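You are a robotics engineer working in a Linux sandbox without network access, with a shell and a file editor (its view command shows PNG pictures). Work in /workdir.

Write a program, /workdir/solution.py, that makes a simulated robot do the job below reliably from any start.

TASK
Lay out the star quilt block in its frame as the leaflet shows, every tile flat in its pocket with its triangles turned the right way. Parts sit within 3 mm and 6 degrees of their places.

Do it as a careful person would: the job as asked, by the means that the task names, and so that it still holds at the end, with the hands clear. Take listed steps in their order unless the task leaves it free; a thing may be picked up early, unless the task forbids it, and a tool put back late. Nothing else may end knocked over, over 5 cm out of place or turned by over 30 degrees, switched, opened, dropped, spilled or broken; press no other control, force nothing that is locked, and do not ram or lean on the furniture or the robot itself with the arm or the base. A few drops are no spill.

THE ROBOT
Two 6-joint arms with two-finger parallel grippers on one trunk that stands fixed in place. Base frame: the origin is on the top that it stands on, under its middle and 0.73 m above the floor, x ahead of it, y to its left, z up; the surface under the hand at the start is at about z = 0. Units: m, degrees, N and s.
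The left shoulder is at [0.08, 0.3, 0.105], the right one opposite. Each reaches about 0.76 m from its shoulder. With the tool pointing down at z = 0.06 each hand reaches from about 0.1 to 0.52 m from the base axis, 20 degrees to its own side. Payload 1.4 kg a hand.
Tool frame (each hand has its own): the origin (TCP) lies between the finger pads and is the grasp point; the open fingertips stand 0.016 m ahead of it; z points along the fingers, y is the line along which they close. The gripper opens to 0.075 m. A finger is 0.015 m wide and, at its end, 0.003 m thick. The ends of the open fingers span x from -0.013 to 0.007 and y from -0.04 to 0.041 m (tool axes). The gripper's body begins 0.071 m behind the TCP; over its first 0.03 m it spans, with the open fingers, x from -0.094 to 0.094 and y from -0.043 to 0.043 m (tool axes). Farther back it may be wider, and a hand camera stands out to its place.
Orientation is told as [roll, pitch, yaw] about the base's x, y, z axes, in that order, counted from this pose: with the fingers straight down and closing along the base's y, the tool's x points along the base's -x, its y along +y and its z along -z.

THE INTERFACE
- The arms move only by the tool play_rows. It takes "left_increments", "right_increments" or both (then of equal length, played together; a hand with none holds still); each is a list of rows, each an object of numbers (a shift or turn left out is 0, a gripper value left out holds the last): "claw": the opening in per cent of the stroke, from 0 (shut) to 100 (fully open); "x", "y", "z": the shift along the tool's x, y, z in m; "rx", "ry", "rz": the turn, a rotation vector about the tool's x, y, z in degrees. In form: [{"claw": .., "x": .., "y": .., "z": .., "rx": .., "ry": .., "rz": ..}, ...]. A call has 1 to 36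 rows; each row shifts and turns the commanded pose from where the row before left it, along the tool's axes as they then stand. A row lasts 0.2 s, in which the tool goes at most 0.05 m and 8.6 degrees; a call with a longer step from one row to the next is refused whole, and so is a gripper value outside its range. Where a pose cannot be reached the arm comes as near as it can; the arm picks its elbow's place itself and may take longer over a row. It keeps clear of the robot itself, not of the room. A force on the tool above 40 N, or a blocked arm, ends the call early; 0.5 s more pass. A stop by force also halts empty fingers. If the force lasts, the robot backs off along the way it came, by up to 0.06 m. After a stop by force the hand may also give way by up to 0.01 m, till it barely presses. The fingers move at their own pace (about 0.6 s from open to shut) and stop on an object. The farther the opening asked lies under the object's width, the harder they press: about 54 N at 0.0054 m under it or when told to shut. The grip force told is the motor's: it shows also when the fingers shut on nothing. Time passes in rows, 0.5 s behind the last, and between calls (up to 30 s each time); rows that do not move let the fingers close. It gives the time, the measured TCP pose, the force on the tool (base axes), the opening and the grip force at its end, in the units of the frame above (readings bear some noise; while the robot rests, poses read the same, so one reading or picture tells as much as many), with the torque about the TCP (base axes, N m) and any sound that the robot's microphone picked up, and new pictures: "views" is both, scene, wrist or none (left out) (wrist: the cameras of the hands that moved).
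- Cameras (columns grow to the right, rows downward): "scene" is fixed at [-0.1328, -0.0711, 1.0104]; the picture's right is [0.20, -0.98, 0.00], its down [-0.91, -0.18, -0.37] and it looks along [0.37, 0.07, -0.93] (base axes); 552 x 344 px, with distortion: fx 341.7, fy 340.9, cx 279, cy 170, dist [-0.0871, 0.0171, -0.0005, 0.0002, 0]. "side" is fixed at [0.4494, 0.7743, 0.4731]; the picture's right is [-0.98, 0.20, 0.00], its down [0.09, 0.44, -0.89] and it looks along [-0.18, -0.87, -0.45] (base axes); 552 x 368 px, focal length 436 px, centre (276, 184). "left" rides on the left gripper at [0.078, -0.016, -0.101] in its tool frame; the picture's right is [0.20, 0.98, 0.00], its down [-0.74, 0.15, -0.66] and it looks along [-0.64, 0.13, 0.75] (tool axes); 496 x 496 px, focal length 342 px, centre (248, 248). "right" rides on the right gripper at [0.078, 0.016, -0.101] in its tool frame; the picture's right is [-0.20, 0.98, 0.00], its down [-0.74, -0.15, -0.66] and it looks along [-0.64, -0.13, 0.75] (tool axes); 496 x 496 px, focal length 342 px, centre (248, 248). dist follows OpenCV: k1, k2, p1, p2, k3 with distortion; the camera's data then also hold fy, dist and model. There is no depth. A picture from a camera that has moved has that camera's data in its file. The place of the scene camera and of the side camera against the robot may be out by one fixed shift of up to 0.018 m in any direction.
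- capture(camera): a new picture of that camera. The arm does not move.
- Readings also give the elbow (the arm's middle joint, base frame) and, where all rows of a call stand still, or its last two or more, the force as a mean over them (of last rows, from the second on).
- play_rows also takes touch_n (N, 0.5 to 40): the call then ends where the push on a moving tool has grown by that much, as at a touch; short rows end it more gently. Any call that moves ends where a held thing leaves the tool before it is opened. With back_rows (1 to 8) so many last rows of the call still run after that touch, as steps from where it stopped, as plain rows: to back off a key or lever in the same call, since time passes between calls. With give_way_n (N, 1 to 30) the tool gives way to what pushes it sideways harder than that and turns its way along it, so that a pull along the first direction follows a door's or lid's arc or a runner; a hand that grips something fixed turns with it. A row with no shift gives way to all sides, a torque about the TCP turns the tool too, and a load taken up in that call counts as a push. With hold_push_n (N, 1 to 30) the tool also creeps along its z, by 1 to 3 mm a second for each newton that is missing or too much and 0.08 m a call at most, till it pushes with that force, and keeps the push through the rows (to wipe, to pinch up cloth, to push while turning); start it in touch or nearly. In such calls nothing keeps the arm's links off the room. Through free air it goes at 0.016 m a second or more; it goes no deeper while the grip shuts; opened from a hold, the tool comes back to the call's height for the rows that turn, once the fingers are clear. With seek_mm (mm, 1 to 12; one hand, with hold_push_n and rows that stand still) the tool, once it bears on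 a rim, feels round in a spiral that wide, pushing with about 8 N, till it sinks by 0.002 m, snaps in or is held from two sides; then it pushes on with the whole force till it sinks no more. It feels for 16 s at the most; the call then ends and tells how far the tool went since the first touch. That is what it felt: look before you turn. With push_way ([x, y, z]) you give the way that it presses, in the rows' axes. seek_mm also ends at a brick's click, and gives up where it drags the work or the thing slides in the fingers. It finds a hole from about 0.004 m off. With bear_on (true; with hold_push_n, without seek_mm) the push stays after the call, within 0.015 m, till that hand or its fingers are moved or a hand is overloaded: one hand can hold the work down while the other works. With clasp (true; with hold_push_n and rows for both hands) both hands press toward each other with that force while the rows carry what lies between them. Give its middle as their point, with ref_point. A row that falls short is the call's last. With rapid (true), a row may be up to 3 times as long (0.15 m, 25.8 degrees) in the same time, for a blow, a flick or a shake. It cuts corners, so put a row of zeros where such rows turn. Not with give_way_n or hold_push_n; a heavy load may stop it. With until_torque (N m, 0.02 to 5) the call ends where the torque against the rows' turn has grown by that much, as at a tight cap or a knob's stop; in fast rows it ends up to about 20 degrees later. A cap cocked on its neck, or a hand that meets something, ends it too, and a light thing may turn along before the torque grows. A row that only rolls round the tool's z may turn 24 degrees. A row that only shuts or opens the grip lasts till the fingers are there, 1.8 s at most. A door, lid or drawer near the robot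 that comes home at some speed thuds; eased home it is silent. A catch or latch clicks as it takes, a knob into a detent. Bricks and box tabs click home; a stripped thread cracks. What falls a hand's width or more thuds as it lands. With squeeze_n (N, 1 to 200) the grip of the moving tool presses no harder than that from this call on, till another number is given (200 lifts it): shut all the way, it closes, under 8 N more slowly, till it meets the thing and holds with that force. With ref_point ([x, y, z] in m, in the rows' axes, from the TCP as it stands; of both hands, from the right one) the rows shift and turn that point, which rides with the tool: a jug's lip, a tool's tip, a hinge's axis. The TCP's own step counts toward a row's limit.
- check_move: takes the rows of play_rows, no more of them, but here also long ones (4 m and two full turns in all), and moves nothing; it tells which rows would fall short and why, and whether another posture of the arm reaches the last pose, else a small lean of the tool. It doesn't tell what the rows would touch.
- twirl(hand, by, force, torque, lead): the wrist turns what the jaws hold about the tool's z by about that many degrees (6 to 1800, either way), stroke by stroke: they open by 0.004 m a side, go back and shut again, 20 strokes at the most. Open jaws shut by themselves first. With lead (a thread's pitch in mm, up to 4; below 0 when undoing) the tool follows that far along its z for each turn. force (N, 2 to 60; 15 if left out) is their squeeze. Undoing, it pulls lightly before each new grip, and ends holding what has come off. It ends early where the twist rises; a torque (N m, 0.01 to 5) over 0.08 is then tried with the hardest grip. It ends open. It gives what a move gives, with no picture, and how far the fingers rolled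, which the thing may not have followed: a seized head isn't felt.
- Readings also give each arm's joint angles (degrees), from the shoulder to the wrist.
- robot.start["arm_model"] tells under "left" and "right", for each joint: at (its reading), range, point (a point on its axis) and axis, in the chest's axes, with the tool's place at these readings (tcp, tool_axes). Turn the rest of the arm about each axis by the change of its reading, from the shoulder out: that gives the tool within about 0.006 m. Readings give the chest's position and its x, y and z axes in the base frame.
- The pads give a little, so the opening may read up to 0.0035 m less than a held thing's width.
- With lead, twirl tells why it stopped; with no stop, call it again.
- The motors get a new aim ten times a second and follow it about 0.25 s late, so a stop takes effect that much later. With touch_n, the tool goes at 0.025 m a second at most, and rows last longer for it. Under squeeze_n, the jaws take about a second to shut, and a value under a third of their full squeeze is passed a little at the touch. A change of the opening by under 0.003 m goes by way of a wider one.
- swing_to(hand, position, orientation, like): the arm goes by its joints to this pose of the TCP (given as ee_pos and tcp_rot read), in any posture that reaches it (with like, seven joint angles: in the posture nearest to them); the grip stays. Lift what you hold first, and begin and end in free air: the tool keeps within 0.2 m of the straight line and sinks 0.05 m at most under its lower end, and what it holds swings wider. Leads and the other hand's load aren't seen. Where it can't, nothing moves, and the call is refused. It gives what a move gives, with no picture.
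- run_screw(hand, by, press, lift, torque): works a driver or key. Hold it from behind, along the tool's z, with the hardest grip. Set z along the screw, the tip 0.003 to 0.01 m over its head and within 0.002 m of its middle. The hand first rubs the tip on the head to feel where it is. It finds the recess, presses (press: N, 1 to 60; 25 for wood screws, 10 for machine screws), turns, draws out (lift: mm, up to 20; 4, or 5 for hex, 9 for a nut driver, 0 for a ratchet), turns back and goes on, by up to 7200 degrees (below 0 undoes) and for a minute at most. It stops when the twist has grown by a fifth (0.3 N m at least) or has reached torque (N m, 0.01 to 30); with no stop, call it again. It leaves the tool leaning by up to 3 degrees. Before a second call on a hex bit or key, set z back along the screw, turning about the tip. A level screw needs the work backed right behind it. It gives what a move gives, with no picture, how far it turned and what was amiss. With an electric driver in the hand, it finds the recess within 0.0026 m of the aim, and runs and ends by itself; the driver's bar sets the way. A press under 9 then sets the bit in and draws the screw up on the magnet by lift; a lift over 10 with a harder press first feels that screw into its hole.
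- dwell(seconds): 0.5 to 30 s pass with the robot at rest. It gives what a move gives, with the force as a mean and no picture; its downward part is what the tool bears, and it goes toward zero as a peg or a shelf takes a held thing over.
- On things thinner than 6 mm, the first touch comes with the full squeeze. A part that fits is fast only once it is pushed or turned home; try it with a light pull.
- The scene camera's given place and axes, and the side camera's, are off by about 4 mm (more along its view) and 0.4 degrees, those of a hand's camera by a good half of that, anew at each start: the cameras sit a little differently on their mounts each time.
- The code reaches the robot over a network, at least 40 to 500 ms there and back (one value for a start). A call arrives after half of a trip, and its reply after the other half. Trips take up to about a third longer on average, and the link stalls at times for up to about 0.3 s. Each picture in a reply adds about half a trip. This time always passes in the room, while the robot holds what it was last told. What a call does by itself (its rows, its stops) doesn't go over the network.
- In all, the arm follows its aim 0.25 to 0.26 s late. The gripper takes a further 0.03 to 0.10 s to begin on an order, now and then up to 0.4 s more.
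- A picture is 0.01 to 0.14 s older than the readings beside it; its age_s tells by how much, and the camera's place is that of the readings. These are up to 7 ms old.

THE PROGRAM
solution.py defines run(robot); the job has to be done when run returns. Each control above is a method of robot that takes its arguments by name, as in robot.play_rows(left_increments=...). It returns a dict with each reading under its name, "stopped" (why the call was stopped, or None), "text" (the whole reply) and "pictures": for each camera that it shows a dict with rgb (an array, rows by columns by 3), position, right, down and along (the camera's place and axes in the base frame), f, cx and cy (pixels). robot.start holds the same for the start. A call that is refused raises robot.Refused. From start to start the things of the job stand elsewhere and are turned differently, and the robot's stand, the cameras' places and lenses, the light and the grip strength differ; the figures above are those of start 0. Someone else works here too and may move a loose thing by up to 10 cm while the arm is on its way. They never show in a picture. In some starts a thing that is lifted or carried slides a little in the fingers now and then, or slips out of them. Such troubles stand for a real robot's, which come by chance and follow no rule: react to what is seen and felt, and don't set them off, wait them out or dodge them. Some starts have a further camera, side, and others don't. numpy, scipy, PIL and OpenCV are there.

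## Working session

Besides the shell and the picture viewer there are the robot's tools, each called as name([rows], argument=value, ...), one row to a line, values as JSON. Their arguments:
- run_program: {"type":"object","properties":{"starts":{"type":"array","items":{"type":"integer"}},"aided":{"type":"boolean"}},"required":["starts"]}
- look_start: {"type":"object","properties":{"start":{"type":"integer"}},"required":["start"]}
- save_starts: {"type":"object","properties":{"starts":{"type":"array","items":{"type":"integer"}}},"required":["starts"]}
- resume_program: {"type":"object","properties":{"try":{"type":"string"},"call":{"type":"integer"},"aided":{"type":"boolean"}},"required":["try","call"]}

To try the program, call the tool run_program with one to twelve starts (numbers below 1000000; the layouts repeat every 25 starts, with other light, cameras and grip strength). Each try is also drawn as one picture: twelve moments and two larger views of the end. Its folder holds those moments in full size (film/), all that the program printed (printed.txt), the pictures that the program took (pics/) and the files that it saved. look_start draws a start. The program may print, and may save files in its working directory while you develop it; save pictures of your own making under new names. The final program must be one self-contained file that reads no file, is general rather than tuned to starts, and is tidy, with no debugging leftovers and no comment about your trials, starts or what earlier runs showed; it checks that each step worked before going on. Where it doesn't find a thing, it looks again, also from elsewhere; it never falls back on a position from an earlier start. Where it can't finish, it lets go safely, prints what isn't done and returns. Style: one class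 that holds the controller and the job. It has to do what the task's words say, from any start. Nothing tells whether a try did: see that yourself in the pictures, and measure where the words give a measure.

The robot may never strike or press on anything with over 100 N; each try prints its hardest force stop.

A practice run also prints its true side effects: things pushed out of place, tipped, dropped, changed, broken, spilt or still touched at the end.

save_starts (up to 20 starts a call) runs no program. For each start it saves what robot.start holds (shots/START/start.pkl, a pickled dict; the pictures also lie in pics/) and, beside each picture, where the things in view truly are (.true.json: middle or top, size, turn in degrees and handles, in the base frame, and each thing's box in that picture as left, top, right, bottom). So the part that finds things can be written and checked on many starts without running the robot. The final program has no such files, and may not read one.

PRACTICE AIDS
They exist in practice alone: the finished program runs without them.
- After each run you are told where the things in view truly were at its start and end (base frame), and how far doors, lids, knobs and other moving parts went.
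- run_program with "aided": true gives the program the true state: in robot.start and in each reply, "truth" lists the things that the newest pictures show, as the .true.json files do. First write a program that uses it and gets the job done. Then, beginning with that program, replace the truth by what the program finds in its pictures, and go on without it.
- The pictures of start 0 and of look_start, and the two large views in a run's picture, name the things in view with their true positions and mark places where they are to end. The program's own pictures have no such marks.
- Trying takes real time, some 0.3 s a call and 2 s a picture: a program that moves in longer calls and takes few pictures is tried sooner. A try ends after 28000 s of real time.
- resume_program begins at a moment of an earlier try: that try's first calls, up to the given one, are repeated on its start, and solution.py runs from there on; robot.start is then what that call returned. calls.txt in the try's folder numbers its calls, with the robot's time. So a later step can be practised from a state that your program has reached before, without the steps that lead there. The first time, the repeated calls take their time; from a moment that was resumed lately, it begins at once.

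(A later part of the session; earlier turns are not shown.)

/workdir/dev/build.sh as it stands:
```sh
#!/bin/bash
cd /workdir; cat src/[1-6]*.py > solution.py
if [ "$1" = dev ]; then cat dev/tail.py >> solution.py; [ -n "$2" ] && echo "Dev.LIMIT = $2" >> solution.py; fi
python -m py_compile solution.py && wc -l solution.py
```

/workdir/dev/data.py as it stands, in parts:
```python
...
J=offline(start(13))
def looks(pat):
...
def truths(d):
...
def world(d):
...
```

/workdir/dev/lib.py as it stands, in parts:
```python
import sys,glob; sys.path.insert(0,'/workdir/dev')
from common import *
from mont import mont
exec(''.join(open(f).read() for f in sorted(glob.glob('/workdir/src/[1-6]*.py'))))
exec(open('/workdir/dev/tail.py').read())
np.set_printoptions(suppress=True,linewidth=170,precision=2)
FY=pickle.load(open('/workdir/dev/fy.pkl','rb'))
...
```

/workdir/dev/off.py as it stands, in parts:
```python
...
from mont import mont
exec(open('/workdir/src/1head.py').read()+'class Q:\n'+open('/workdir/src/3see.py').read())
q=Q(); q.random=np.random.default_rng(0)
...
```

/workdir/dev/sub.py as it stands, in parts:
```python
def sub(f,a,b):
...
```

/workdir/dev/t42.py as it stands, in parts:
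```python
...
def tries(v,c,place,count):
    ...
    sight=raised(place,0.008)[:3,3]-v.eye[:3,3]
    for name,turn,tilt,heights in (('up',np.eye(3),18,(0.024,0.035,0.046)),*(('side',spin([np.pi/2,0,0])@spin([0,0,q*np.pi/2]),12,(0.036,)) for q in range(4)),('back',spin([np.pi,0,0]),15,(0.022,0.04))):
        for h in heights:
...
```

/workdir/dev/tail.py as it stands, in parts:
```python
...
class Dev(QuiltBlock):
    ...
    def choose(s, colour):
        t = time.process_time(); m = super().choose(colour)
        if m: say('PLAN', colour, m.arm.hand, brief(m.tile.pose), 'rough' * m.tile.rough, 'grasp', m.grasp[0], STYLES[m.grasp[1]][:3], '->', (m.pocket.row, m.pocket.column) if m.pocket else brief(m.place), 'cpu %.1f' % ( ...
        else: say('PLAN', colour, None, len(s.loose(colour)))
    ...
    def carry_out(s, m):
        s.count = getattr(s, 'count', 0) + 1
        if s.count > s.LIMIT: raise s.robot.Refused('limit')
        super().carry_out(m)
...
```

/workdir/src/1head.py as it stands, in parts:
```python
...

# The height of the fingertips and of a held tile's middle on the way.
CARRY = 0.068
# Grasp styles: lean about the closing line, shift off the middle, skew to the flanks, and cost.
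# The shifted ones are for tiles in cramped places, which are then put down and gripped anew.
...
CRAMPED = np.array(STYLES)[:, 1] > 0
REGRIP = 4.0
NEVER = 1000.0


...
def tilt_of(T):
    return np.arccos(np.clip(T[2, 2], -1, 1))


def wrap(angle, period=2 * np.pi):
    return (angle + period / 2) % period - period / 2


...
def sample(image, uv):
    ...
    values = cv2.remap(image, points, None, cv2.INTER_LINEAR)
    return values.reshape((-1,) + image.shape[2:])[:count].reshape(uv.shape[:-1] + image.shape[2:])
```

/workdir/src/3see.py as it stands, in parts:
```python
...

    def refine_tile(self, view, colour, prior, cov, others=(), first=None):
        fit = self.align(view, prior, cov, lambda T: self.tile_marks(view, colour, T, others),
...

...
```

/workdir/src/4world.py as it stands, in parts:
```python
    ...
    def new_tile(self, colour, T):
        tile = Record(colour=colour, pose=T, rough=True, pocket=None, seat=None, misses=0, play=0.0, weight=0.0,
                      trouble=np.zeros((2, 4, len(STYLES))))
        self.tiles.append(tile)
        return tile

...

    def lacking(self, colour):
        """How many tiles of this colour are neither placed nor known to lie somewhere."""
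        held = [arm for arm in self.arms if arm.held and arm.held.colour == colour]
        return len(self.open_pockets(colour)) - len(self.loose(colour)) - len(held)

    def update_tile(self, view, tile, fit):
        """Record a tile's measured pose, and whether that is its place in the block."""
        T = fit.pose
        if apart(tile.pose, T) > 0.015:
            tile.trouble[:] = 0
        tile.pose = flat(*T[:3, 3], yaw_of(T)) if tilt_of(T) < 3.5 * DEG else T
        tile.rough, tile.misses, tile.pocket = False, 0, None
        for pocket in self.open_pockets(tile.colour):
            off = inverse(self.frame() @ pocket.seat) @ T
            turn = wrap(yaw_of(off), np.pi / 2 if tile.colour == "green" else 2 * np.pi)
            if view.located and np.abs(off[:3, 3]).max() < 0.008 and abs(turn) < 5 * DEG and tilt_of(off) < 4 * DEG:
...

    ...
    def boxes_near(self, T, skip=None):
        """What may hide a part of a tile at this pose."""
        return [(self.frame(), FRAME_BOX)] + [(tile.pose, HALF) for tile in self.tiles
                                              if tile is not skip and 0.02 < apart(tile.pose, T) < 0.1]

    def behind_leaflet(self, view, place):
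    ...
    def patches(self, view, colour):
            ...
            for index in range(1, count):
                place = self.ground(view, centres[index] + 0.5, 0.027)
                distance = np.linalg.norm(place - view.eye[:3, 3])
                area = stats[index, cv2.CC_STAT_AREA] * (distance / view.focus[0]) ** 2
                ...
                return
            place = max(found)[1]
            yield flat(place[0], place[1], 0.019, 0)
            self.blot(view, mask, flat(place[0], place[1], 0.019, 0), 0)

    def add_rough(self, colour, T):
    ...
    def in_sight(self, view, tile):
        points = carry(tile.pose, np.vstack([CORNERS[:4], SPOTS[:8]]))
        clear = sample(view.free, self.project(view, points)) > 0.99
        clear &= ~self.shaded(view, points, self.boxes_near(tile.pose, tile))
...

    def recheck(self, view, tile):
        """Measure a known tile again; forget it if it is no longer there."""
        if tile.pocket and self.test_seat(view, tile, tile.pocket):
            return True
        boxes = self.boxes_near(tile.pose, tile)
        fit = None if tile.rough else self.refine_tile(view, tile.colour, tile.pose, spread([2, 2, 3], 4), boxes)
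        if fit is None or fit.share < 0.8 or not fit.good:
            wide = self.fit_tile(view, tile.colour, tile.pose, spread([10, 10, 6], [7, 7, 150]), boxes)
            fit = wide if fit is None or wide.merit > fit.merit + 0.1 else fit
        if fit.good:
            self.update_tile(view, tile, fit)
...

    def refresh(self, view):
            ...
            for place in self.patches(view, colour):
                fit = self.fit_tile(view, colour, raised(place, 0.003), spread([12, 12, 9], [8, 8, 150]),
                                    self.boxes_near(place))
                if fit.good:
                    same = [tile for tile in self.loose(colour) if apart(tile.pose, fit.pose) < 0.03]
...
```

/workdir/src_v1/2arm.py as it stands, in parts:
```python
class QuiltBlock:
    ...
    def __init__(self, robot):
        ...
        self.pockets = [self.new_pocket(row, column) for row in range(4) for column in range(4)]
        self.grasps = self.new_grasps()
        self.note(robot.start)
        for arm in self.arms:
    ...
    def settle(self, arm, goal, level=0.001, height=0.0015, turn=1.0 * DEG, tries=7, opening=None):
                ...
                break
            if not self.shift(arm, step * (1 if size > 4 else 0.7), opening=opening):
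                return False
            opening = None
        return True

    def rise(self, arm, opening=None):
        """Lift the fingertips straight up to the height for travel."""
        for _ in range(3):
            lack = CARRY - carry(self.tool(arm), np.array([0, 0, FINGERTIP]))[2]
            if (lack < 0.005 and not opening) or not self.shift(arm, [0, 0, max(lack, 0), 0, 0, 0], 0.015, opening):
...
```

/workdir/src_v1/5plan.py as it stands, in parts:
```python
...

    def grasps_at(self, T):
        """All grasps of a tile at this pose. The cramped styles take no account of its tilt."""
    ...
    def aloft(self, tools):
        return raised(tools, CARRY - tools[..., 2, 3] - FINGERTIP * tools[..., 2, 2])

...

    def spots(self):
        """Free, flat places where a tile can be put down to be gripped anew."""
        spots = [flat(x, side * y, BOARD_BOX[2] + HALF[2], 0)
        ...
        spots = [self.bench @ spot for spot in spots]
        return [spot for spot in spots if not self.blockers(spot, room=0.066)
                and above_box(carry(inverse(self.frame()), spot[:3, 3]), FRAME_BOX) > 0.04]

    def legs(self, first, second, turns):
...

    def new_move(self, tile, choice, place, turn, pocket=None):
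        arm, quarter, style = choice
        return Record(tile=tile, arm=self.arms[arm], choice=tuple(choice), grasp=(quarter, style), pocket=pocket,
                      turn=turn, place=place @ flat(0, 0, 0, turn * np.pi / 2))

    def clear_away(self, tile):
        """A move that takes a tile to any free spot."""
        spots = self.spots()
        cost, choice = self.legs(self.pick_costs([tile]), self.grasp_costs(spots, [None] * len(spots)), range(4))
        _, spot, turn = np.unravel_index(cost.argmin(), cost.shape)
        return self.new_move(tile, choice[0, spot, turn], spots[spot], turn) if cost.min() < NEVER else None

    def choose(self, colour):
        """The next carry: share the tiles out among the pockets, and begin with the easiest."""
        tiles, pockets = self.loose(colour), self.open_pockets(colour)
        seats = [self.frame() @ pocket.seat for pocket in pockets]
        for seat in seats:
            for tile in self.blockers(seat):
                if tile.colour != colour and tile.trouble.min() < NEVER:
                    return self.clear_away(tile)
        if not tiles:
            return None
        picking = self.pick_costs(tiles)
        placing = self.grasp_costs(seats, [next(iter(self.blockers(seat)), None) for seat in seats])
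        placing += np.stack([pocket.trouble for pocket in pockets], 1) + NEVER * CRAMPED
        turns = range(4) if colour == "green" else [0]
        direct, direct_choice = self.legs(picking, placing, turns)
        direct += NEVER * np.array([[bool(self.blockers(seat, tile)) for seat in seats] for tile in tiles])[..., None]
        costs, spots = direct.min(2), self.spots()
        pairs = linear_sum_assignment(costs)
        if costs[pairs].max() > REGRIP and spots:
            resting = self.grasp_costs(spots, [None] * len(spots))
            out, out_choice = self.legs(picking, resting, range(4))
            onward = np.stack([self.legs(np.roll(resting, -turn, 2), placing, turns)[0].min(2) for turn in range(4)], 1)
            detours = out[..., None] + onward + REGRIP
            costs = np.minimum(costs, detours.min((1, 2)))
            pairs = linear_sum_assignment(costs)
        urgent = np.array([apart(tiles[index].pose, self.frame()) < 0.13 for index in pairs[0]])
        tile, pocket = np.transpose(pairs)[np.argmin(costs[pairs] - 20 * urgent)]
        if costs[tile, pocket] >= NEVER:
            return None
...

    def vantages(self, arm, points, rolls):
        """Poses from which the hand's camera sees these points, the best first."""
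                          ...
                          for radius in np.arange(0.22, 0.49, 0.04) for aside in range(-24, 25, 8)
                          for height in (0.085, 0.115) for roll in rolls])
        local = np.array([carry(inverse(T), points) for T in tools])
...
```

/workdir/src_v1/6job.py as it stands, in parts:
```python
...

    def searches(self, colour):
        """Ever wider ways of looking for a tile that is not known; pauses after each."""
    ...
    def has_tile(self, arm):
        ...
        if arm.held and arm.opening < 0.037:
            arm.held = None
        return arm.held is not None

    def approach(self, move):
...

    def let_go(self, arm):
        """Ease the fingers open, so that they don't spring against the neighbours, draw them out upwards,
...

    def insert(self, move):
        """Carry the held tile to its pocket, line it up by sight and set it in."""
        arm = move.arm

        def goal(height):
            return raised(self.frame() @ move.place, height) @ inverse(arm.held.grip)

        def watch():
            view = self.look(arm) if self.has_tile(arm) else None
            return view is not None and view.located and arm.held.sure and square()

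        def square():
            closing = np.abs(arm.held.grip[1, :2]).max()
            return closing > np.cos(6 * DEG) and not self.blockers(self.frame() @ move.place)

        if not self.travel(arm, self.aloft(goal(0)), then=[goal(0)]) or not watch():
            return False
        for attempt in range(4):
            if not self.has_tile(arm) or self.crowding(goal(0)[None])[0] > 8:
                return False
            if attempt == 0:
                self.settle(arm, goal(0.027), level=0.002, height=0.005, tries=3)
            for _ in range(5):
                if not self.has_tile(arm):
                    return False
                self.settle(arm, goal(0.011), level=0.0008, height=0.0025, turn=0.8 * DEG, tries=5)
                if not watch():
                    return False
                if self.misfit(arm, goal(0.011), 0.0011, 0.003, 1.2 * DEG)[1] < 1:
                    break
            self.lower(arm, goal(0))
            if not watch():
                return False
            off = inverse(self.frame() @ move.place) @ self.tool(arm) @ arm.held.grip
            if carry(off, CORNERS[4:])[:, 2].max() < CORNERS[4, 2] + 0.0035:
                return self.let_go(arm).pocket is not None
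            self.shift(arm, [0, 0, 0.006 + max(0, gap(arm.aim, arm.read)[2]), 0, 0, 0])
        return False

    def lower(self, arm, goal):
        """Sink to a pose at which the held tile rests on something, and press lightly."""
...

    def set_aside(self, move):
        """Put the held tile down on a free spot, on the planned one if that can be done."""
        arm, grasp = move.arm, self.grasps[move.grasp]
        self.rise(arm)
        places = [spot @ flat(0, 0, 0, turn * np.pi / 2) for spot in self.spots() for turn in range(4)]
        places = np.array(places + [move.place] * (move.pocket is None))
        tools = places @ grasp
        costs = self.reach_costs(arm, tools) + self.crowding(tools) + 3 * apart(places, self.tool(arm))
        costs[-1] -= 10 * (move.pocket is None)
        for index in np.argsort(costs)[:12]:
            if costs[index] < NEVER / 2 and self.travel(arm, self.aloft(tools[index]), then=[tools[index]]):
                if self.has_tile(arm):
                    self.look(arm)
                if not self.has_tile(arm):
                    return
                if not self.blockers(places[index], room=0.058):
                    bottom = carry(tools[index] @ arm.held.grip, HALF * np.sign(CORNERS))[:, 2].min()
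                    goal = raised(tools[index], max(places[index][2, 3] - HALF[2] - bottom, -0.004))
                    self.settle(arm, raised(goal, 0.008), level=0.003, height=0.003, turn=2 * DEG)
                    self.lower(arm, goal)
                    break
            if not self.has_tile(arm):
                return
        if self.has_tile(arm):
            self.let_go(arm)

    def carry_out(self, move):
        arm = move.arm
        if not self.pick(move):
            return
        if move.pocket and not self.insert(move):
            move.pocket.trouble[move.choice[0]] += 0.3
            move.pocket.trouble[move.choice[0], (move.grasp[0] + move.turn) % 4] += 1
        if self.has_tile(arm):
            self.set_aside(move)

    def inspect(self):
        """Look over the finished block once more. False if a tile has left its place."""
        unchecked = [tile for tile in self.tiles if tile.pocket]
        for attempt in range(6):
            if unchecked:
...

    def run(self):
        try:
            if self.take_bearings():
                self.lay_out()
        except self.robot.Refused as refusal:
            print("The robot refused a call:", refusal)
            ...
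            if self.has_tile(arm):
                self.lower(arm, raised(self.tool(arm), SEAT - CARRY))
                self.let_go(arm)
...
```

```bash
cd /workdir/dev && python - <<'E'
from sub import sub
# ---- head
sub('1head.py','''# The height of the fingertips and of a held tile's middle on the way.
CARRY = 0.068
''','''# The height of the fingertips on the way: as a rule, and while a tile may stand or lean somewhere.
LOW_ROAD, HIGH_ROAD = 0.068, 0.105
''')
sub('1head.py','''REGRIP = 4.0
NEVER = 1000.0
''','''# Holds for stray tiles: lean about the closing line, shift along the flank, and how much shallower.
HOLDS = np.array([(lean * DEG, along, back) for lean in range(-180, 180, 10)
                  for along in (-0.012, 0, 0.012) for back in (0, 0.004)])
STEEP = 24 * DEG
REGRIP = 4.0
NEVER = 1000.0
PATIENCE = 35
''')
sub('1head.py','''    return np.arccos(np.clip(T[2, 2], -1, 1))
''','''    return np.arccos(np.clip(T[..., 2, 2], -1, 1))
''')
sub('1head.py','''def wrap(angle''','''def heights(T):
    """The heights of a tile's corners."""
    return carry(T, HALF * np.sign(CORNERS))[..., 2]


def wrap(angle''')
sub('1head.py','''.reshape(uv.shape[:-1] + image.shape[2:])

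''','''.reshape(uv.shape[:-1] + image.shape[2:])
''')
# ---- arm
sub('2arm.py','''        self.grasps = self.new_grasps()
''','''        self.grasps, self.holds = self.new_grasps(), self.new_holds()
        self.wary = False
''')
sub('2arm.py','''            if not self.shift(arm, step * (1 if size > 4 else 0.7), opening=opening):
                return False
''','''            bearing_down = step[2] < -height and gap(arm.aim, arm.read)[2] > 0.012
            if bearing_down or not self.shift(arm, step * (1 if size > 4 else 0.7), opening=opening):
                return False
''')
sub('2arm.py','''    def rise(self, arm, opening=None):''','''    def road(self):
        return HIGH_ROAD if self.wary else LOW_ROAD

    def rise(self, arm, opening=None):''')
sub('2arm.py','lack = CARRY - carry','lack = self.road() - carry')
# ---- see
sub('3see.py','''    def refine_tile(self, view''','''    def fit_fallen(self, view, colour, place, others):
        """A tile's pose when it may lean, lie on top of others, stand on a flank or lie on its face."""
        guesses = [(np.eye(3), 18, height, 0.01) for height in (0.024, 0.035, 0.046)]
        guesses += [(spin([np.pi, 0, 0]), 15, height, 0.01) for height in (0.022, 0.04)]
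        guesses += [(spin([np.pi / 2, 0, 0]) @ spin([0, 0, k * np.pi / 2]), 5, 0.036, 0.02) for k in range(4)]
        sight, fits = place - view.eye[:3, 3], []
        for turn, tilt, height, half in guesses:
            top = place + sight * (height + half - place[2]) / sight[2]
            found = self.search_tile(view, colour, pose(turn, top - [0, 0, half]),
                                     spread([12, 12, 7], [tilt, tilt, 150]), count=800, rounds=9)
            fits.append(self.refine_tile(view, colour, found.pose, spread([4, 4, 6], 8), others))
            fits[-1].merit -= 0.1 * (tilt_of(fits[-1].pose) > 50 * DEG) + 0.05 * (tilt_of(fits[-1].pose) > STEEP)
        return max(fits, key=lambda fit: fit.merit)

    def print_side(self, view, T):
        """A green tile's pose, turned over if the dots of its print show that it lies the other way up."""
        eye = carry(inverse(T), view.eye[:3, 3])
        run = np.linspace(-0.017, 0.017, 35)
        face = np.stack(np.broadcast_arrays(run[:, None], run, np.sign(eye[2]) * HALF[2]), -1)
        uv = self.project(view, carry(T, face))
        light, clear = sample(view.light, uv), sample(view.free, uv) > 0.99
        if np.linalg.norm(eye) > 0.23 or abs(eye[2]) < 0.3 * np.linalg.norm(eye) or clear.mean() < 0.7:
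            return T
        dotted = np.percentile((light - cv2.blur(light, (9, 9)))[clear], 96) > 0.11
        return T if dotted == (eye[2] > 0) else T @ pose(spin([np.pi, 0, 0]))

    def refine_tile(self, view''')
# ---- world
sub('4world.py','''                      trouble=np.zeros((2, 4, len(STYLES))))
        self.tiles.append(tile)''','''                      trouble=np.zeros((2, 4, len(STYLES))), snags=np.zeros((2, 4, len(HOLDS))))
        self.tiles.append(tile)''')
sub('4world.py','''    def lacking(self, colour):
        """How many tiles of this colour are neither placed nor known to lie somewhere."""
        held = [arm for arm in self.arms if arm.held and arm.held.colour == colour]
        return len(self.open_pockets(colour)) - len(self.loose(colour)) - len(held)
''','''    def lacking(self, colour):
        """How many tiles of this colour are neither placed nor known to lie somewhere."""
        held = [arm for arm in self.arms if arm.held and arm.held.colour == colour]
        return len(self.open_pockets(colour)) - len(self.loose(colour)) - len(held)

    def over_frame(self, place, margin):
        return np.abs(carry(inverse(self.frame()), place)[:2]).max() < FRAME_BOX[0] + margin

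    def strays(self):
        """The loose tiles that lie on the frame or on others, or don't lie flat; the highest first."""
        strays = [tile for tile in self.loose() if tilt_of(tile.pose) > STEEP
                  or self.over_frame(tile.pose[:3, 3], 0.012)
                  or any(tile.pose[2, 3] > other.pose[2, 3] + 0.014 for other in self.blockers(tile.pose, tile))]
        return sorted(strays, key=lambda tile: -tile.pose[2, 3])
''')
sub('4world.py','''        T = fit.pose
        if apart(tile.pose, T) > 0.015:
            tile.trouble[:] = 0
''','''        T = self.print_side(view, fit.pose) if tile.colour == "green" and self.wary else fit.pose
        if apart(tile.pose, T) > 0.015:
            tile.trouble[:] = tile.snags[:] = 0
''')
sub('4world.py','''        return [(self.frame(), FRAME_BOX)] + [(tile.pose, HALF) for tile in self.tiles
                                              if tile is not skip and 0.02 < apart(tile.pose, T) < 0.1]
''','''        near = [tile for tile in self.tiles if tile is not skip
                and 0.02 < np.hypot(apart(tile.pose, T), 1.3 * (tile.pose[2, 3] - T[2, 3])) < 0.1]
        return [(self.frame(), FRAME_BOX)] + [(tile.pose, HALF) for tile in near]
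''')
sub('4world.py','''                place = self.ground(view, centres[index] + 0.5, 0.027)
''','''                place = self.ground(view, centres[index] + 0.5, 0.043)
                if not self.over_frame(place, 0):
                    place = self.ground(view, centres[index] + 0.5, 0.027)
''')
sub('4world.py','''            place = max(found)[1]
            yield flat(place[0], place[1], 0.019, 0)
            self.blot(view, mask, flat(place[0], place[1], 0.019, 0), 0)
''','''            place = raised(flat(*max(found)[1], 0), -0.008)
            yield place
            self.blot(view, mask, place, 0)
''')
sub('4world.py','''        points = carry(tile.pose, np.vstack([CORNERS[:4], SPOTS[:8]]))
        clear''','''        top = carry(tile.pose, CORNERS)[np.argsort(heights(tile.pose))[4:]]
        points = np.vstack([top + share * (top.mean(0) - top) for share in (0, 0.4, 0.8)])
        clear''')
sub('4world.py','''    def recheck(self, view, tile):
        """Measure a known tile again; forget it if it is no longer there."""
        if tile.pocket and self.test_seat(view, tile, tile.pocket):
            return True
        boxes = self.boxes_near(tile.pose, tile)
        fit = None if tile.rough else self.refine_tile(view, tile.colour, tile.pose, spread([2, 2, 3], 4), boxes)
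        if fit is None or fit.share < 0.8 or not fit.good:
            wide = self.fit_tile(view, tile.colour, tile.pose, spread([10, 10, 6], [7, 7, 150]), boxes)
            fit = wide if fit is None or wide.merit > fit.merit + 0.1 else fit
''','''    def second_thought(self, view, colour, T, fit, boxes):
        """After a mishap, a poor fit near this pose gives way to a clearly better one in any attitude."""
        around = self.project(view, T[:3, 3] + SQUARE * [0.016, 0.016, 0.005])
        if self.wary and (fit.share < 0.8 or not fit.good) and (sample(view.free, around) > 0.99).all():
            fallen = self.fit_fallen(view, colour, T[:3, 3] + [0, 0, 0.008], boxes)
            if fallen.good and apart(fallen.pose, T) < 0.04 and (fallen.merit > fit.merit + 0.1 or not fit.good):
                return fallen
        return fit

    def recheck(self, view, tile):
        """Measure a known tile again; forget it if it is no longer there."""
        if tile.pocket and self.test_seat(view, tile, tile.pocket):
            return True
        boxes = self.boxes_near(tile.pose, tile)
        fit = None if tile.rough else self.refine_tile(view, tile.colour, tile.pose, spread([2, 2, 3], 4), boxes)
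        if fit is None or fit.share < 0.8 or not fit.good:
            wide = self.fit_tile(view, tile.colour, tile.pose, spread([10, 10, 6], [7, 7, 150]), boxes)
            fit = wide if fit is None or wide.merit > fit.merit + 0.1 else fit
        fit = self.second_thought(view, tile.colour, tile.pose, fit, boxes)
''')
sub('4world.py','''                fit = self.fit_tile(view, colour, raised(place, 0.003), spread([12, 12, 9], [8, 8, 150]),
                                    self.boxes_near(place))
''','''                boxes = self.boxes_near(place)
                fit = self.fit_tile(view, colour, raised(place, 0.003), spread([12, 12, 9], [8, 8, 150]), boxes)
                fit = self.second_thought(view, colour, place, fit, boxes)
''')
# ---- plan
sub('5plan.py','''    def grasps_at(self, T):''','''    def new_holds(self):
        """Tool poses all round a tile, in its axes, by quarter turn and hold."""
        return np.array([[flat(0, 0, 0.001, quarter * np.pi / 2) @ pose(DOWN, (along, 0, 0))
                          @ pose(spin([0, lean, 0])) @ pose(at=(0, 0, -FINGERTIP - back))
                          for lean, along, back in HOLDS] for quarter in range(4)])

    def grasps_at(self, T):''')
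sub('5plan.py','raised(tools, CARRY - tools','raised(tools, self.road() - tools')
sub('5plan.py','''        return [spot for spot in spots if not self.blockers(spot, room=0.066)
                and above_box(carry(inverse(self.frame()), spot[:3, 3]), FRAME_BOX) > 0.04]
''','''        return [spot for spot in spots if not self.blockers(spot, room=0.066) and not self.over_frame(spot[:3, 3], 0.04)]
''')
s=open('/workdir/src/5plan.py').read()
a=s.index('    def new_move('); b=s.index('    def vantages(')
s=s[:a]+'''    def new_move(self, tile, choice, place, turn, pocket=None):
        arm, quarter, style = choice
        return Record(tile=tile, arm=self.arms[arm], choice=tuple(choice), trouble=tile.trouble,
                      hold=self.grasps[quarter, style], level=CRAMPED[style], skew=STYLES[style][2] != 0,
                      pocket=pocket, turn=turn, place=place @ flat(0, 0, 0, turn * np.pi / 2))

    def clear_away(self, tile):
        """A move that takes a stray tile to a free spot, by a hold that lets it be turned onto its back."""
        tools = (tile.pose @ self.holds).reshape(-1, 4, 4)
        lean, along, back = np.tile(HOLDS, (4, 1)).T
        slant = tilt_of(tools @ pose(DOWN))
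        usable = slant < 46 * DEG
        costs = np.full((2, len(tools)), NEVER)
        costs[:, usable] = [self.reach_costs(arm, tools[usable]) for arm in self.arms]
        costs[:, usable] += self.crowding(tools[usable], tile)
        costs += (slant / (35 * DEG)) ** 2 + np.maximum(np.abs(lean) / DEG - 30, 0) / 12 + 40 * np.abs(along) + 150 * back
        costs = costs.reshape(tile.snags.shape) + tile.snags
        choice = np.unravel_index(costs.argmin(), costs.shape)
        if costs[choice] >= NEVER:
            return None
        return Record(tile=tile, arm=self.arms[choice[0]], choice=choice, trouble=tile.snags,
                      hold=self.holds[choice[1:]], level=False, skew=False, pocket=None, place=None)

    def choose(self, colour):
        """The next carry: strays first; else share the tiles out among the pockets, and begin with the easiest."""
        strays = self.strays()
        self.wary |= bool(strays)
        for tile in strays:
            move = self.clear_away(tile) if tile.snags.sum() < 5 * NEVER else None
            if move:
                return move
        tiles = [tile for tile in self.loose(colour) if tilt_of(tile.pose) < STEEP]
        pockets = [pocket for pocket in self.open_pockets(colour) if not self.blockers(self.frame() @ pocket.seat)]
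        if not tiles or not pockets:
            return None
        picking = self.pick_costs(tiles)
        placing = self.grasp_costs([self.frame() @ pocket.seat for pocket in pockets], [None] * len(pockets))
        placing += np.stack([pocket.trouble for pocket in pockets], 1) + NEVER * CRAMPED
        turns = range(4) if colour == "green" else [0]
        direct, direct_choice = self.legs(picking, placing, turns)
        costs, spots = direct.min(2), self.spots()
        pairs = linear_sum_assignment(costs)
        if costs[pairs].max() > REGRIP and spots:
            resting = self.grasp_costs(spots, [None] * len(spots))
            out, out_choice = self.legs(picking, resting, range(4))
            onward = np.stack([self.legs(np.roll(resting, -turn, 2), placing, turns)[0].min(2) for turn in range(4)], 1)
            detours = out[..., None] + onward + REGRIP
            costs = np.minimum(costs, detours.min((1, 2)))
            pairs = linear_sum_assignment(costs)
        tile, pocket = np.transpose(pairs)[np.argmin(costs[pairs])]
        if costs[tile, pocket] >= NEVER:
            return None
        if costs[tile, pocket] == direct[tile, pocket].min():
            turn = direct[tile, pocket].argmin()
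            return self.new_move(tiles[tile], direct_choice[tile, pocket, turn], pockets[pocket].seat, turn,
                                 pockets[pocket])
        spot, turn = np.unravel_index(detours[tile, :, :, pocket].argmin(), detours.shape[1:3])
        return self.new_move(tiles[tile], out_choice[tile, spot, turn], spots[spot], turn)

    def restings(self, grip, spots):
        """Tool poses, turned and leant in many ways, at which a tile in this grip just touches these spots."""
        tools = pose(np.array([spin([0, 0, yaw * DEG]) @ DOWN @ spin([0, lean * DEG, 0])
                               for yaw in range(0, 360, 45) for lean in range(-40, 41, 10)]))
        tools[:, :2, 3] -= (tools @ grip)[:, :2, 3]
        tools = raised(tools, -HALF[2] - heights(tools @ grip).min(1))
        return np.array([spot @ tools for spot in spots]).reshape(-1, 4, 4)

'''+s[b:]
open('/workdir/src/5plan.py','w').write(s)
sub('5plan.py','''                          for height in (0.085, 0.115) for roll in rolls])''','''                          for height in self.road() + np.array([0.017, 0.047]) for roll in rolls])''')
# ---- job
s=open('/workdir/src/6job.py').read()
a=s.index('    def searches('); b=s.index('    def let_go(')
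s=s[:a]+'''    def look_round(self, place):
        """Look at a spot of the table with the nearer hand, or else with the other."""
        points = place + SQUARE * [0.06, 0.06, 0]
        for arm in sorted(self.arms, key=lambda arm: np.hypot(*(place - arm.points[0])[:2])):
            if self.look_at(arm, points, (-90, -45, 0, 45, 90)):
                break

    def searches(self):
        """Ever wider ways of looking for a tile that is not known; pauses after each."""
        self.wary = True
        for shift_arm in (self.park, self.stretch):
            for arm in self.arms:
                shift_arm(arm)
            self.survey(self.scene())
            yield True
        self.duds = []
        places = [(x, y, 0.025) for x in (-0.14, -0.05, 0.04, 0.12) for y in np.arange(-0.42, 0.43, 0.12)]
        for place in sorted(places, key=lambda place: np.hypot(*place[:2])):
            self.look_round(carry(self.bench, np.array(place)))
            yield True

    def has_tile(self, arm):
        """Whether the fingers still stand as far apart as a tile is wide."""
        if arm.held and arm.opening < 0.037:
            arm.held, self.wary = None, True
            self.mishap = self.tool(arm)[:3, 3] * [1, 1, 0] + [0, 0, 0.025]
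        return arm.held is not None

    def aims(self, move, T):
        """The tool's poses just short of a tile at this pose and round it."""
        goal = (flat(*T[:3, 3], yaw_of(T)) if move.level else T) @ move.hold
        way = np.array([0, 0, 1]) if move.level else -goal[:3, 2] if move.place is None else T[:3, 2]
        depth = ((carry(T, CORNERS) - carry(goal, np.array([0, 0, FINGERTIP]))) @ way).max()
        return nudged(goal, np.r_[(depth + 0.01) * way, 0, 0, 0]), goal

    def approach(self, move):
        """Bring the open fingers round a tile, by sight. Gives that pose, or None if the plan no longer holds."""
        arm, tile, planned = move.arm, move.tile, move.tile.pose
        over, goal = self.aims(move, planned)
        if not self.travel(arm, self.aloft(over if move.place is None else goal), then=[goal], opening=STROKE):
            move.trouble[move.choice] += NEVER
            self.look_closer(arm, tile)
            return None
        crowding = self.crowding(goal[None], tile)[0]
        for stage in range(5):
            if not any(tile is seen for seen in self.look(arm).measured):
                move.trouble[move.choice[:2]] += 3
                self.look_closer(arm, tile)
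                if not self.knows(tile) or (tile.rough and move.trouble.min(2).sum() > 8):
                    self.forget(tile)
                    self.duds.append((tile.colour, planned))
                return None
            alike = tile.pose
            if tile.colour == "green" or move.place is None:
                alike = alike @ flat(0, 0, 0, np.round(yaw_of(inverse(alike) @ planned) / np.pi * 2) * np.pi / 2)
            if tile.colour == "green":
                tile.pose = alike
            change, (over, goal) = gap(planned, alike), self.aims(move, alike)
            if (tile.pocket or np.hypot(*change[:2]) > 0.015 or np.abs(change[3:]).max() > 10 * DEG
                    or self.crowding(goal[None], tile)[0] > crowding + 2):
                move.trouble[move.choice] += 0.1
                return None
            if stage and self.misfit(arm, over, 0.002, 0.004, 2 * DEG)[1] < 1:
                self.settle(arm, goal, level=0.0018, height=0.0015, turn=2 * DEG, tries=5)
                if self.misfit(arm, goal, 0.0035, 0.003, 4 * DEG)[1] < 1:
                    return goal
                break
            widths = np.array([0.06, 0.056, 0.052, 0.049]) + 0.008 * move.skew
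            opening = next((w for w in widths if self.finger_room(goal[None], w, tile)[0] > 0.0015), widths[-1])
            if not self.settle(arm, over, level=0.0014, height=0.003, tries=5, opening=None if stage else opening):
                break
        move.trouble[move.choice[:2]] += 0.5
        move.trouble[move.choice] += 4
        return None

    def pick(self, move):
        arm, tile = move.arm, move.tile
        goal = self.approach(move)
        if goal is not None:
            self.set_grip(arm, 0.03)
            if 0.037 < arm.opening < 0.056:
                arm.held = Record(colour=tile.colour, grip=inverse(goal) @ tile.pose, sure=False)
                self.forget(tile)
                self.shift(arm, [0, 0, 0.012, 0, 0, 0], pace=0.006)
            else:
                move.trouble[move.choice] += 4
                tile.rough = self.wary = True
                self.set_grip(arm, 0.052)
        self.rise(arm)
        return self.has_tile(arm)

'''+s[b:]
a=s.index('    def insert('); b=s.index('    def lower(')
s=s[:a]+'''    def insert(self, move):
        """Carry the held tile to its pocket, line it up by sight and set it in."""
        arm = move.arm

        def goal(height):
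            return raised(self.frame() @ move.place, height) @ inverse(arm.held.grip)

        def watch():
            view = self.look(arm) if self.has_tile(arm) else None
            return view is not None and view.located and arm.held.sure and square()

        def square():
            closing = np.abs(arm.held.grip[1, :2]).max() > np.cos(6 * DEG)
            upright = tilt_of(pose(DOWN) @ arm.held.grip) < 35 * DEG
            return closing and upright and not self.blockers(self.frame() @ move.place)

        def hover(height, **tolerances):
            return self.settle(arm, goal(height), **tolerances) and self.has_tile(arm)

        if not self.travel(arm, self.aloft(goal(0)), then=[goal(0)]) or not watch():
            return False
        if self.crowding(goal(0)[None])[0] > 8 or not hover(0.027, level=0.002, height=0.005, tries=3):
            return False
        for _ in range(4):
            for _ in range(5):
                if not hover(0.011, level=0.0008, height=0.0025, turn=0.8 * DEG, tries=5) or not watch():
                    return False
                if self.misfit(arm, goal(0.011), 0.0011, 0.003, 1.2 * DEG)[1] < 1:
                    break
            self.lower(arm, goal(0))
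            if not watch():
                return False
            proud = heights(self.tool(arm) @ arm.held.grip)[4:].max() + HALF[2] - SEAT
            if proud < 0.0035:
                return self.let_go(arm).pocket is not None
            self.shift(arm, [0, 0, 0.006 + max(0, gap(arm.aim, arm.read)[2]), 0, 0, 0])
            if proud > 0.014 or not self.has_tile(arm) or self.crowding(goal(0)[None])[0] > 8:
                break
        return False

'''+s[b:]
a=s.index('    def set_aside('); b=s.index('    def run(self):')
s=s[:a]+'''    def set_aside(self, move):
        """Put the held tile down on a free spot, as flat as can be; on the planned spot if that can be done."""
        arm = move.arm
        self.rise(arm)
        if not self.has_tile(arm):
            return
        tools = self.restings(arm.held.grip, self.spots())
        costs = tilt_of(tools @ arm.held.grip) / (10 * DEG) + tilt_of(tools @ pose(DOWN)) / (40 * DEG)
        if move.pocket is None and move.place is not None:
            tools, costs = np.vstack([tools, [move.place @ move.hold]]), np.r_[costs, -10]
        costs += self.reach_costs(arm, tools) + self.crowding(tools) + 3 * apart(tools, self.tool(arm))
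        for _ in range(12):
            tool, place = tools[costs.argmin()], tools[costs.argmin()] @ arm.held.grip
            if costs.min() < NEVER / 2 and self.travel(arm, self.aloft(tool), then=[tool]) and self.has_tile(arm):
                self.look(arm)
                if not self.blockers(place, room=0.058):
                    spot = min(self.spots(0), key=lambda spot: apart(spot, place))
                    goal = raised(tool, max(spot[2, 3] - HALF[2] - heights(tool @ arm.held.grip).min(), -0.004))
                    if self.settle(arm, raised(goal, 0.008), level=0.003, height=0.003, turn=2 * DEG):
                        self.lower(arm, goal)
                        break
            if not self.has_tile(arm):
                return
            costs += NEVER * (apart(tools, tool) < 0.03) * (np.abs(gap(tools, tool)[:, 5]) < 100 * DEG)
        if self.has_tile(arm):
            self.let_go(arm)

    def carry_out(self, move):
        """Make one move. After a slip or a failed insertion, look at the place where it happened."""
        arm, self.mishap = move.arm, None
        if self.pick(move):
            if move.pocket and not self.insert(move):
                move.pocket.trouble[move.choice[0]] += 0.3
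                move.pocket.trouble[move.choice[0], (move.choice[1] + move.turn) % 4] += 1
                self.wary, self.mishap = True, (self.frame() @ move.place)[:3, 3]
            if self.has_tile(arm):
                self.set_aside(move)
        if self.mishap is not None:
            self.look_round(self.mishap)
        elif move.pocket and arm.opening > 0.06 and not self.knows(move.tile):
            self.wary &= bool(self.strays()) or any(self.lacking(colour) > 0 for colour in COLOURS)

    def inspect(self):
        """Look over the block once more. False if a pocket is not filled as it should be."""
        unchecked = [tile for tile in self.tiles if tile.pocket]
        for _ in range(6):
            if unchecked:
                points = np.array([tile.pose[:3, 3] for tile in unchecked[:4]])
                arm = min(self.arms, key=lambda arm: np.hypot(*(points.mean(0) - arm.points[0])[:2]))
                view = self.look_at(arm, points, (-90, -45, 0, 45, 90))
                unchecked = [tile for tile in unchecked[1:] + unchecked[:1]
                             if not (view and any(tile is seen for seen in view.measured))]
        return not any(self.open_pockets(colour) for colour in COLOURS)

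    def lay_out(self):
        """Fill the pockets colour by colour, in the leaflet's order. A colour is left once nothing more helps."""
        colours, best = list(COLOURS), -1
        while any(self.open_pockets(colour) for colour in colours):
            placed = len(self.tiles) - len(self.loose())
            if placed > best:
                best, patience, searches = placed, PATIENCE, self.searches()
            colour = next(colour for colour in colours if self.open_pockets(colour))
            move = self.choose(colour) if patience else None
            if move:
                self.carry_out(move)
                patience -= 1
            elif not (patience and next(searches, False)):
                colours.remove(colour)
                best = -1

'''+s[b:]
s=s.replace('''            if self.take_bearings():
                self.lay_out()
''','''            for _ in range(2 if self.take_bearings() else 0):
                self.lay_out()
                if self.inspect():
                    break
''').replace('raised(self.tool(arm), SEAT - CARRY)','raised(self.tool(arm), SEAT - self.road())')
open('/workdir/src/6job.py','w').write(s)
sub('2arm.py','        self.wary = False\n','        self.wary, self.mishap = False, None\n')
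sub('5plan.py','''    def spots(self):
        """Free, flat places where a tile can be put down to be gripped anew."""''','''    def spots(self, room=0.066):
        """Free, flat places where a tile can be put down to be gripped anew."""''')
sub('5plan.py','if not self.blockers(spot, room=0.066) and not','if not self.blockers(spot, room=room) and not')
E
cat > fix_tail.py <<'E'
s=open('tail.py').read()
a=s.index('    dice = '); b=s.index('    def choose(')
s=s[:a]+'''    MOST = 3
    def play(s, arm, path, pace=0.03, opening=None):
        if s.DROPS and arm.held and arm.opening > 0.037 and opening is None and getattr(s, 'dropped', 0) < s.MOST and not s.wary:
            rows = s.rows(arm.aim, path, pace, 7.5 * DEG)
            dice = np.random.default_rng(int(abs(arm.read[0, 3]) * 1e4) + len(LOG))
            hit = np.nonzero(dice.random(len(rows)) < s.DROPS * (1 if pace == 0.03 else 0.3) * (2 if s.over_frame(path[-1][:3, 3], 0.02) else 1) * np.linspace(0.3, 1.7, len(rows)))[0]
            if len(hit) and hit[0] < 33:
                k = int(hit[0]); rows = [dict(r) for r in rows[:k + 2]]; rows[k]['claw'] = 72; rows[k].setdefault('x', 0)
                s.dropped = getattr(s, 'dropped', 0) + 1
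                s.note(s.robot.play_rows(**{arm.hand + '_increments': rows})); say('  INJECTED DROP', k, brief(s.tool(arm)))
                s.shift_up = s.robot.play_rows(**{arm.hand + '_increments': [{'z': -0.012}, {'z': -0.012}, {'x': 0}, {'claw': 40}]}); s.note(s.shift_up)
                arm.aim, arm.parked = arm.read, False
                return False
        return super().play(arm, path, pace, opening)
'''+s[b:]
s=s.replace("""'grasp', m.grasp[0], STYLES[m.grasp[1]][:3], '->', (m.pocket.row, m.pocket.column) if m.pocket else brief(m.place),""",
 """'wary' * s.wary, 'grasp', m.choice[1], STYLES[m.choice[2]][:3] if m.place is not None else ('STRAY', np.round(HOLDS[m.choice[2]] / [DEG, 1e-3, 1e-3])), '->', (m.pocket.row, m.pocket.column) if m.pocket else '' if m.place is None else brief(m.place),""")
s=s.replace("""        if s.count > s.LIMIT: raise""","""        if s.count > s.LIMIT or len(LOG) > 1500: raise""")
open('tail.py','w').write(s)
E
python fix_tail.py; ./build.sh dev; awk 'length>120{print FILENAME": "FNR}' ../src/*.py; python t42.py 0 >/dev/null 2>&1; sed -i 's/12,(0.036,))/5,(0.036,))/' t42.py; (python t42.py 0 & python t42.py 1; wait); python t43.py
```

```text
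1575 solution.py
../src/5plan.py: 112
1.1217583089999934
1.1458826040000005
3 10 313 gold t 90 bad up sc 0.84 sh 0.72 seen 1.00 t66 [ -5.4 -12.   -7.3] | right: None
7 10 339 gold t 0 no patch
8 10 342 gold t 93 bad up sc 0.89 sh 0.67 seen 1.00 t56 [ -5.8 -20.5 -12.6] | right: sc 0.77 sh 0.73
10 10 348 gold t 103 none side sc 0.60 sh 0.41 seen 1.00 t103 [ 1.1 10.  -3.1] | right: sc 0.60 sh 0.41
11 10 351 gold t 103 bad side sc 0.82 sh 0.81 seen 1.00 t77 [ 1.8 -2.   2. ] | right: None
42 12 228 gold t 22 none up sc 0.59 sh 0.53 seen 1.00 t19 [ -2.4  -9.1 -10.4] | right: None
47 12 262 gold t 90 none side sc 0.49 sh 0.85 seen 1.00 t90 [-1.9  0.5 -0.8] | right: sc 0.49 sh 0.85
48 12 262 gold t 22 bad up sc 0.94 sh 1.00 seen 1.00 t0 [ 44.2 -46.5  -2.5] | right: None
73 18 403 gold t 24 bad back sc 0.69 sh 0.76 seen 0.73 t173 [-11.1  -1.4  -1.3] | right: None
75 19 217 gold t 21 no patch
80 19 525 gold t 0 no patch
93 21 234 gold t 34 no patch
94 21 234 gold t 34 bad back sc 0.68 sh 0.74 seen 1.00 t174 [  3.5   5.4 -14.1] | right: None
95 21 239 gold t 34 no patch
{'ok': 86, 'bad': 6, 'none': 3, 'nopatch': 5}
```

```bash
cd /workdir/dev && python - <<'E'
from sub import sub
s=open('/workdir/src/6job.py').read()
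a=s.index('    def carry_out('); b=s.index('    def inspect(')
s=s[:a]+'''    def put_down(self, arm):
        """Lower the held tile where it is, till it rests on something, and let it go."""
        for _ in range(20):
            resting = gap(arm.aim, arm.read)[2] > 0.009 or heights(self.tool(arm) @ arm.held.grip).min() < 0.001
            if resting or not self.shift(arm, [0, 0, -0.006, 0, 0, 0]):
                break
        if self.has_tile(arm):
            self.let_go(arm)

    def carry_out(self, move):
        """Make one move. After a slip or a failed insertion, look at the place where it happened."""
        arm = move.arm
        if self.pick(move) and move.pocket:
            if self.insert(move):
                self.wary &= bool(self.strays()) or any(self.lacking(colour) > 0 for colour in COLOURS)
            elif self.has_tile(arm) or not self.mishaps:
                move.pocket.trouble[move.choice[0]] += 0.3
                move.pocket.trouble[move.choice[0], (move.choice[1] + move.turn) % 4] += 1
                self.note_mishap(self.frame() @ move.place)
        if self.has_tile(arm):
            self.set_aside(move)
        while self.mishaps:
            self.look_round(self.mishaps.pop())

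'''+s[b:]
open('/workdir/src/6job.py','w').write(s)
sub('6job.py','''    def has_tile(self, arm):''','''    def note_mishap(self, T):
        """From now on reckon with tiles in odd places, and have a look under this pose."""
        self.wary = True
        self.mishaps.append(np.r_[T[:2, 3], SEAT])

    def has_tile(self, arm):''')
sub('6job.py','''            arm.held, self.wary = None, True
            self.mishap = self.tool(arm)[:3, 3] * [1, 1, 0] + [0, 0, 0.025]
''','''            arm.held = None
            self.note_mishap(self.tool(arm))
''')
sub('6job.py','''< 100 * DEG)
        if self.has_tile(arm):
            self.let_go(arm)
''','''< 100 * DEG)
        self.put_down(arm)
''')
sub('6job.py','''                        self.lower(arm, goal)
                        break
''','''                        self.lower(arm, goal)
                        if self.has_tile(arm):
                            self.let_go(arm)
''')
sub('6job.py','''                self.lower(arm, raised(self.tool(arm), SEAT - self.road()))
                self.let_go(arm)
''','''                self.put_down(arm)
''')
sub('2arm.py','self.wary, self.mishap = False, None','self.wary, self.mishaps = False, []')
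sub('5plan.py','''        costs += (slant / (35 * DEG)) ** 2 + np.maximum(np.abs(lean) / DEG - 30, 0) / 12 + 40 * np.abs(along) + 150 * back
''','''        left_over = np.maximum(np.abs(lean) - 30 * DEG, 0)
        costs += (slant / (35 * DEG)) ** 2 + left_over / (12 * DEG) + 40 * np.abs(along) + 150 * back
''')
sub('3see.py','''            fits.append(self.refine_tile(view, colour, found.pose, spread([4, 4, 6], 8), others))
            fits[-1].merit -= 0.1 * (tilt_of(fits[-1].pose) > 50 * DEG) + 0.05 * (tilt_of(fits[-1].pose) > STEEP)
''','''            fit = self.refine_tile(view, colour, found.pose, spread([4, 4, 6], 8), others)
            unsteady = wrap(tilt_of(fit.pose), np.pi / 2) / (45 * DEG)
            fit.merit -= 0.1 * (tilt_of(fit.pose) > 50 * DEG) + 0.15 * unsteady ** 2
            fits.append(fit)
''')
E
cat > t45.py <<'E'
"""refresh in wary mode on awkward sightings (a) and on normal looks (n)"""
from data import *
import time
from t42 import A,setup
def judge(d,t,tr):
    c=[(np.linalg.norm(X[:3,3]-t.pose[:3,3]),tl) for k,X,tl in tr if k==t.colour]
    e,tl=min(c) if c else (9,0)
    return e<0.012 and abs(tilt_of(t.pose)/DEG-tl)<14,e,tl
J.wary=True
if sys.argv[1]=='a':
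    n=dict(ok=0,bad=0,none=0)
    for i,(d,c,T,tilt) in enumerate(A):
        v,p=setup(d,c,T); v.located=d['located']; m=J.refresh(v); tr=truths(d)
        near=[t for t in m if t.colour==c and np.linalg.norm(t.pose[:3,3]-T[:3,3])<0.03]
        ok=any(np.linalg.norm(t.pose[:3,3]-T[:3,3])<0.012 and abs(tilt_of(t.pose)/DEG-tilt)<14 for t in near)
        wrong=[brief(t.pose) for t in m if not judge(d,t,tr)[0]]
        k='ok' if ok else 'bad' if wrong else 'none'; n[k]+=1
        if k!='ok' or wrong: print(i,d['run'][9:],d['call'],c,brief(T),tilt,k,wrong)
    print(n)
else:
    tot=0;t0=time.process_time()
    for k,d in enumerate(looks('010')):
        v=view(d); d2=dict(d,tiles=[x+(0,) for x in d['before']['tiles']]); world(d2); v.located=d['located']
        if d['grip'] is not None: J.blot(v,v.free,d['tool']@d['grip'],0.0015)
        m=J.refresh(v); tr=truths(d); tot+=len(m)
        for t in m:
            ok,e,tl=judge(d,t,tr)
            if tilt_of(t.pose)>STEEP or e>0.02 or (not ok and e<0.012): print(d['run'],d['call'],t.colour,brief(t.pose),'err %.0f tilt %d'%(e*1000,tl))
    print(tot,k,time.process_time()-t0)
E
(python t45.py a > /tmp/a.txt & python t45.py n > /tmp/n.txt; wait); cat /tmp/a.txt /tmp/n.txt
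```

```text
7 10 339 gold (344.4 -58.9 49.0 y102.9 t0.0) 0 none []
10 10 348 gold (266.4 -183.6 44.0 y-116.9 t0.0) 103 none []
39 12 223 gold (316.4 42.8 42.0 y174.8 t0.0) 55 none []
47 12 262 gold (341.2 38.2 33.0 y-147.0 t0.0) 90 none []
48 12 262 gold (291.2 24.2 31.0 y37.0 t0.0) 22 none []
73 18 403 gold (330.6 -267.7 41.0 y14.9 t0.0) 24 none []
74 19 214 gold (233.2 147.9 43.0 y15.8 t0.0) 21 ok ['(290.2 128.7 43.2 y-96.8 t4.2)']
75 19 217 gold (233.2 147.9 43.0 y15.7 t0.0) 21 bad ['(293.9 127.1 40.1 y-90.3 t0.0)']
78 19 440 gold (281.1 18.1 40.0 y-117.0 t0.0) 35 bad ['(280.9 22.3 35.9 y-111.9 t20.8)']
80 19 525 gold (330.4 95.3 49.0 y10.0 t0.0) 0 none []
93 21 234 gold (228.6 -234.8 39.0 y-99.0 t0.0) 34 none []
95 21 239 gold (228.5 -234.7 39.0 y-99.0 t0.0) 34 none []
{'ok': 89, 'bad': 2, 'none': 9}
010_start0 23 gold (241.6 122.5 41.4 y84.9 t7.1) err 36 tilt 0
010_start1 179 gold (233.9 -51.6 36.0 y89.0 t5.4) err 24 tilt 0
010_start15 20 gold (290.9 -191.1 16.3 y66.8 t169.9) err 30 tilt 0
785 518 64.068755356
```

```bash
cd /workdir/dev && ./build.sh dev && echo "Dev.DROPS = 0.007; Dev.MOST = 4" >> ../solution.py && python - <<'E'
from data import *
import time
d=[x for x in looks('015_start16') if x['call']>560][0]; world(d); J.wary=True
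R=dict(pickle.load(open('awk_fit0.pkl','rb'))+pickle.load(open('awk_fit1.pkl','rb')))
for T in (pose(spin([np.pi/2,0,0]),(0.283,-0.134,0.033)),pose(spin([np.pi,0,0]),(0.22,-0.2,0.021)),pose(spin([0.4,0.4,0]),(0.38,0.02,0.045)),flat(0.3,0.0,0.049,0.4)):
    t=J.new_tile('gold',T); t.rough=False; t0=time.process_time(); m=J.clear_away(t); over,goal=J.aims(m,T)
    grip=inverse(goal)@T; tools=J.restings(grip,J.spots())
    costs=tilt_of(tools@grip)/(10*DEG)+tilt_of(tools@pose(DOWN))/(40*DEG)+J.reach_costs(m.arm,tools)+J.crowding(tools)+3*apart(tools,goal)
    b=tools[costs.argmin()]
    print(m.arm.hand,HOLDS[m.choice[2]]/[DEG,1e-3,1e-3],'slant',tilt_of(goal@pose(DOWN))/DEG,mm(over[:3,3]-goal[:3,3]),'->',brief(b@grip),'slant',tilt_of(b@pose(DOWN))/DEG,costs.min(),mm(heights(b@grip).min()),time.process_time()-t0,[s is t for s in J.strays()])
    J.forget(t)
E
```

```text
1591 solution.py
right [50. 12.  0.] slant 39.99999999999999 [  0.  -15.   17.9] -> (288.9 -211.4 24.7 y178.1 t10.0) slant 39.99999999999999 2.2644348625826334 11.0 0.539436422 [True]
right [140.   0.   0.] slant 39.99999999999999 [  0.  -20.3  24.2] -> (288.9 -211.4 34.4 y178.1 t100.0) slant 39.99999999999999 11.208224360780893 11.0 0.443638411 [True]
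right [-30. -12.   0.] slant 22.98312446467094 [-3.  -8.3 20.9] -> (341.3 157.1 21.0 y88.1 t0.0) slant 29.99999999999999 1.1314919096418068 11.0 0.543879878 [True]
left [10.  0.  0.] slant 9.999999999999975 [-3.6 -1.5 22.3] -> (301.4 158.4 21.0 y43.1 t0.0) slant 9.999999999999975 0.7229589441527676 11.0 0.505754134 [True]
```

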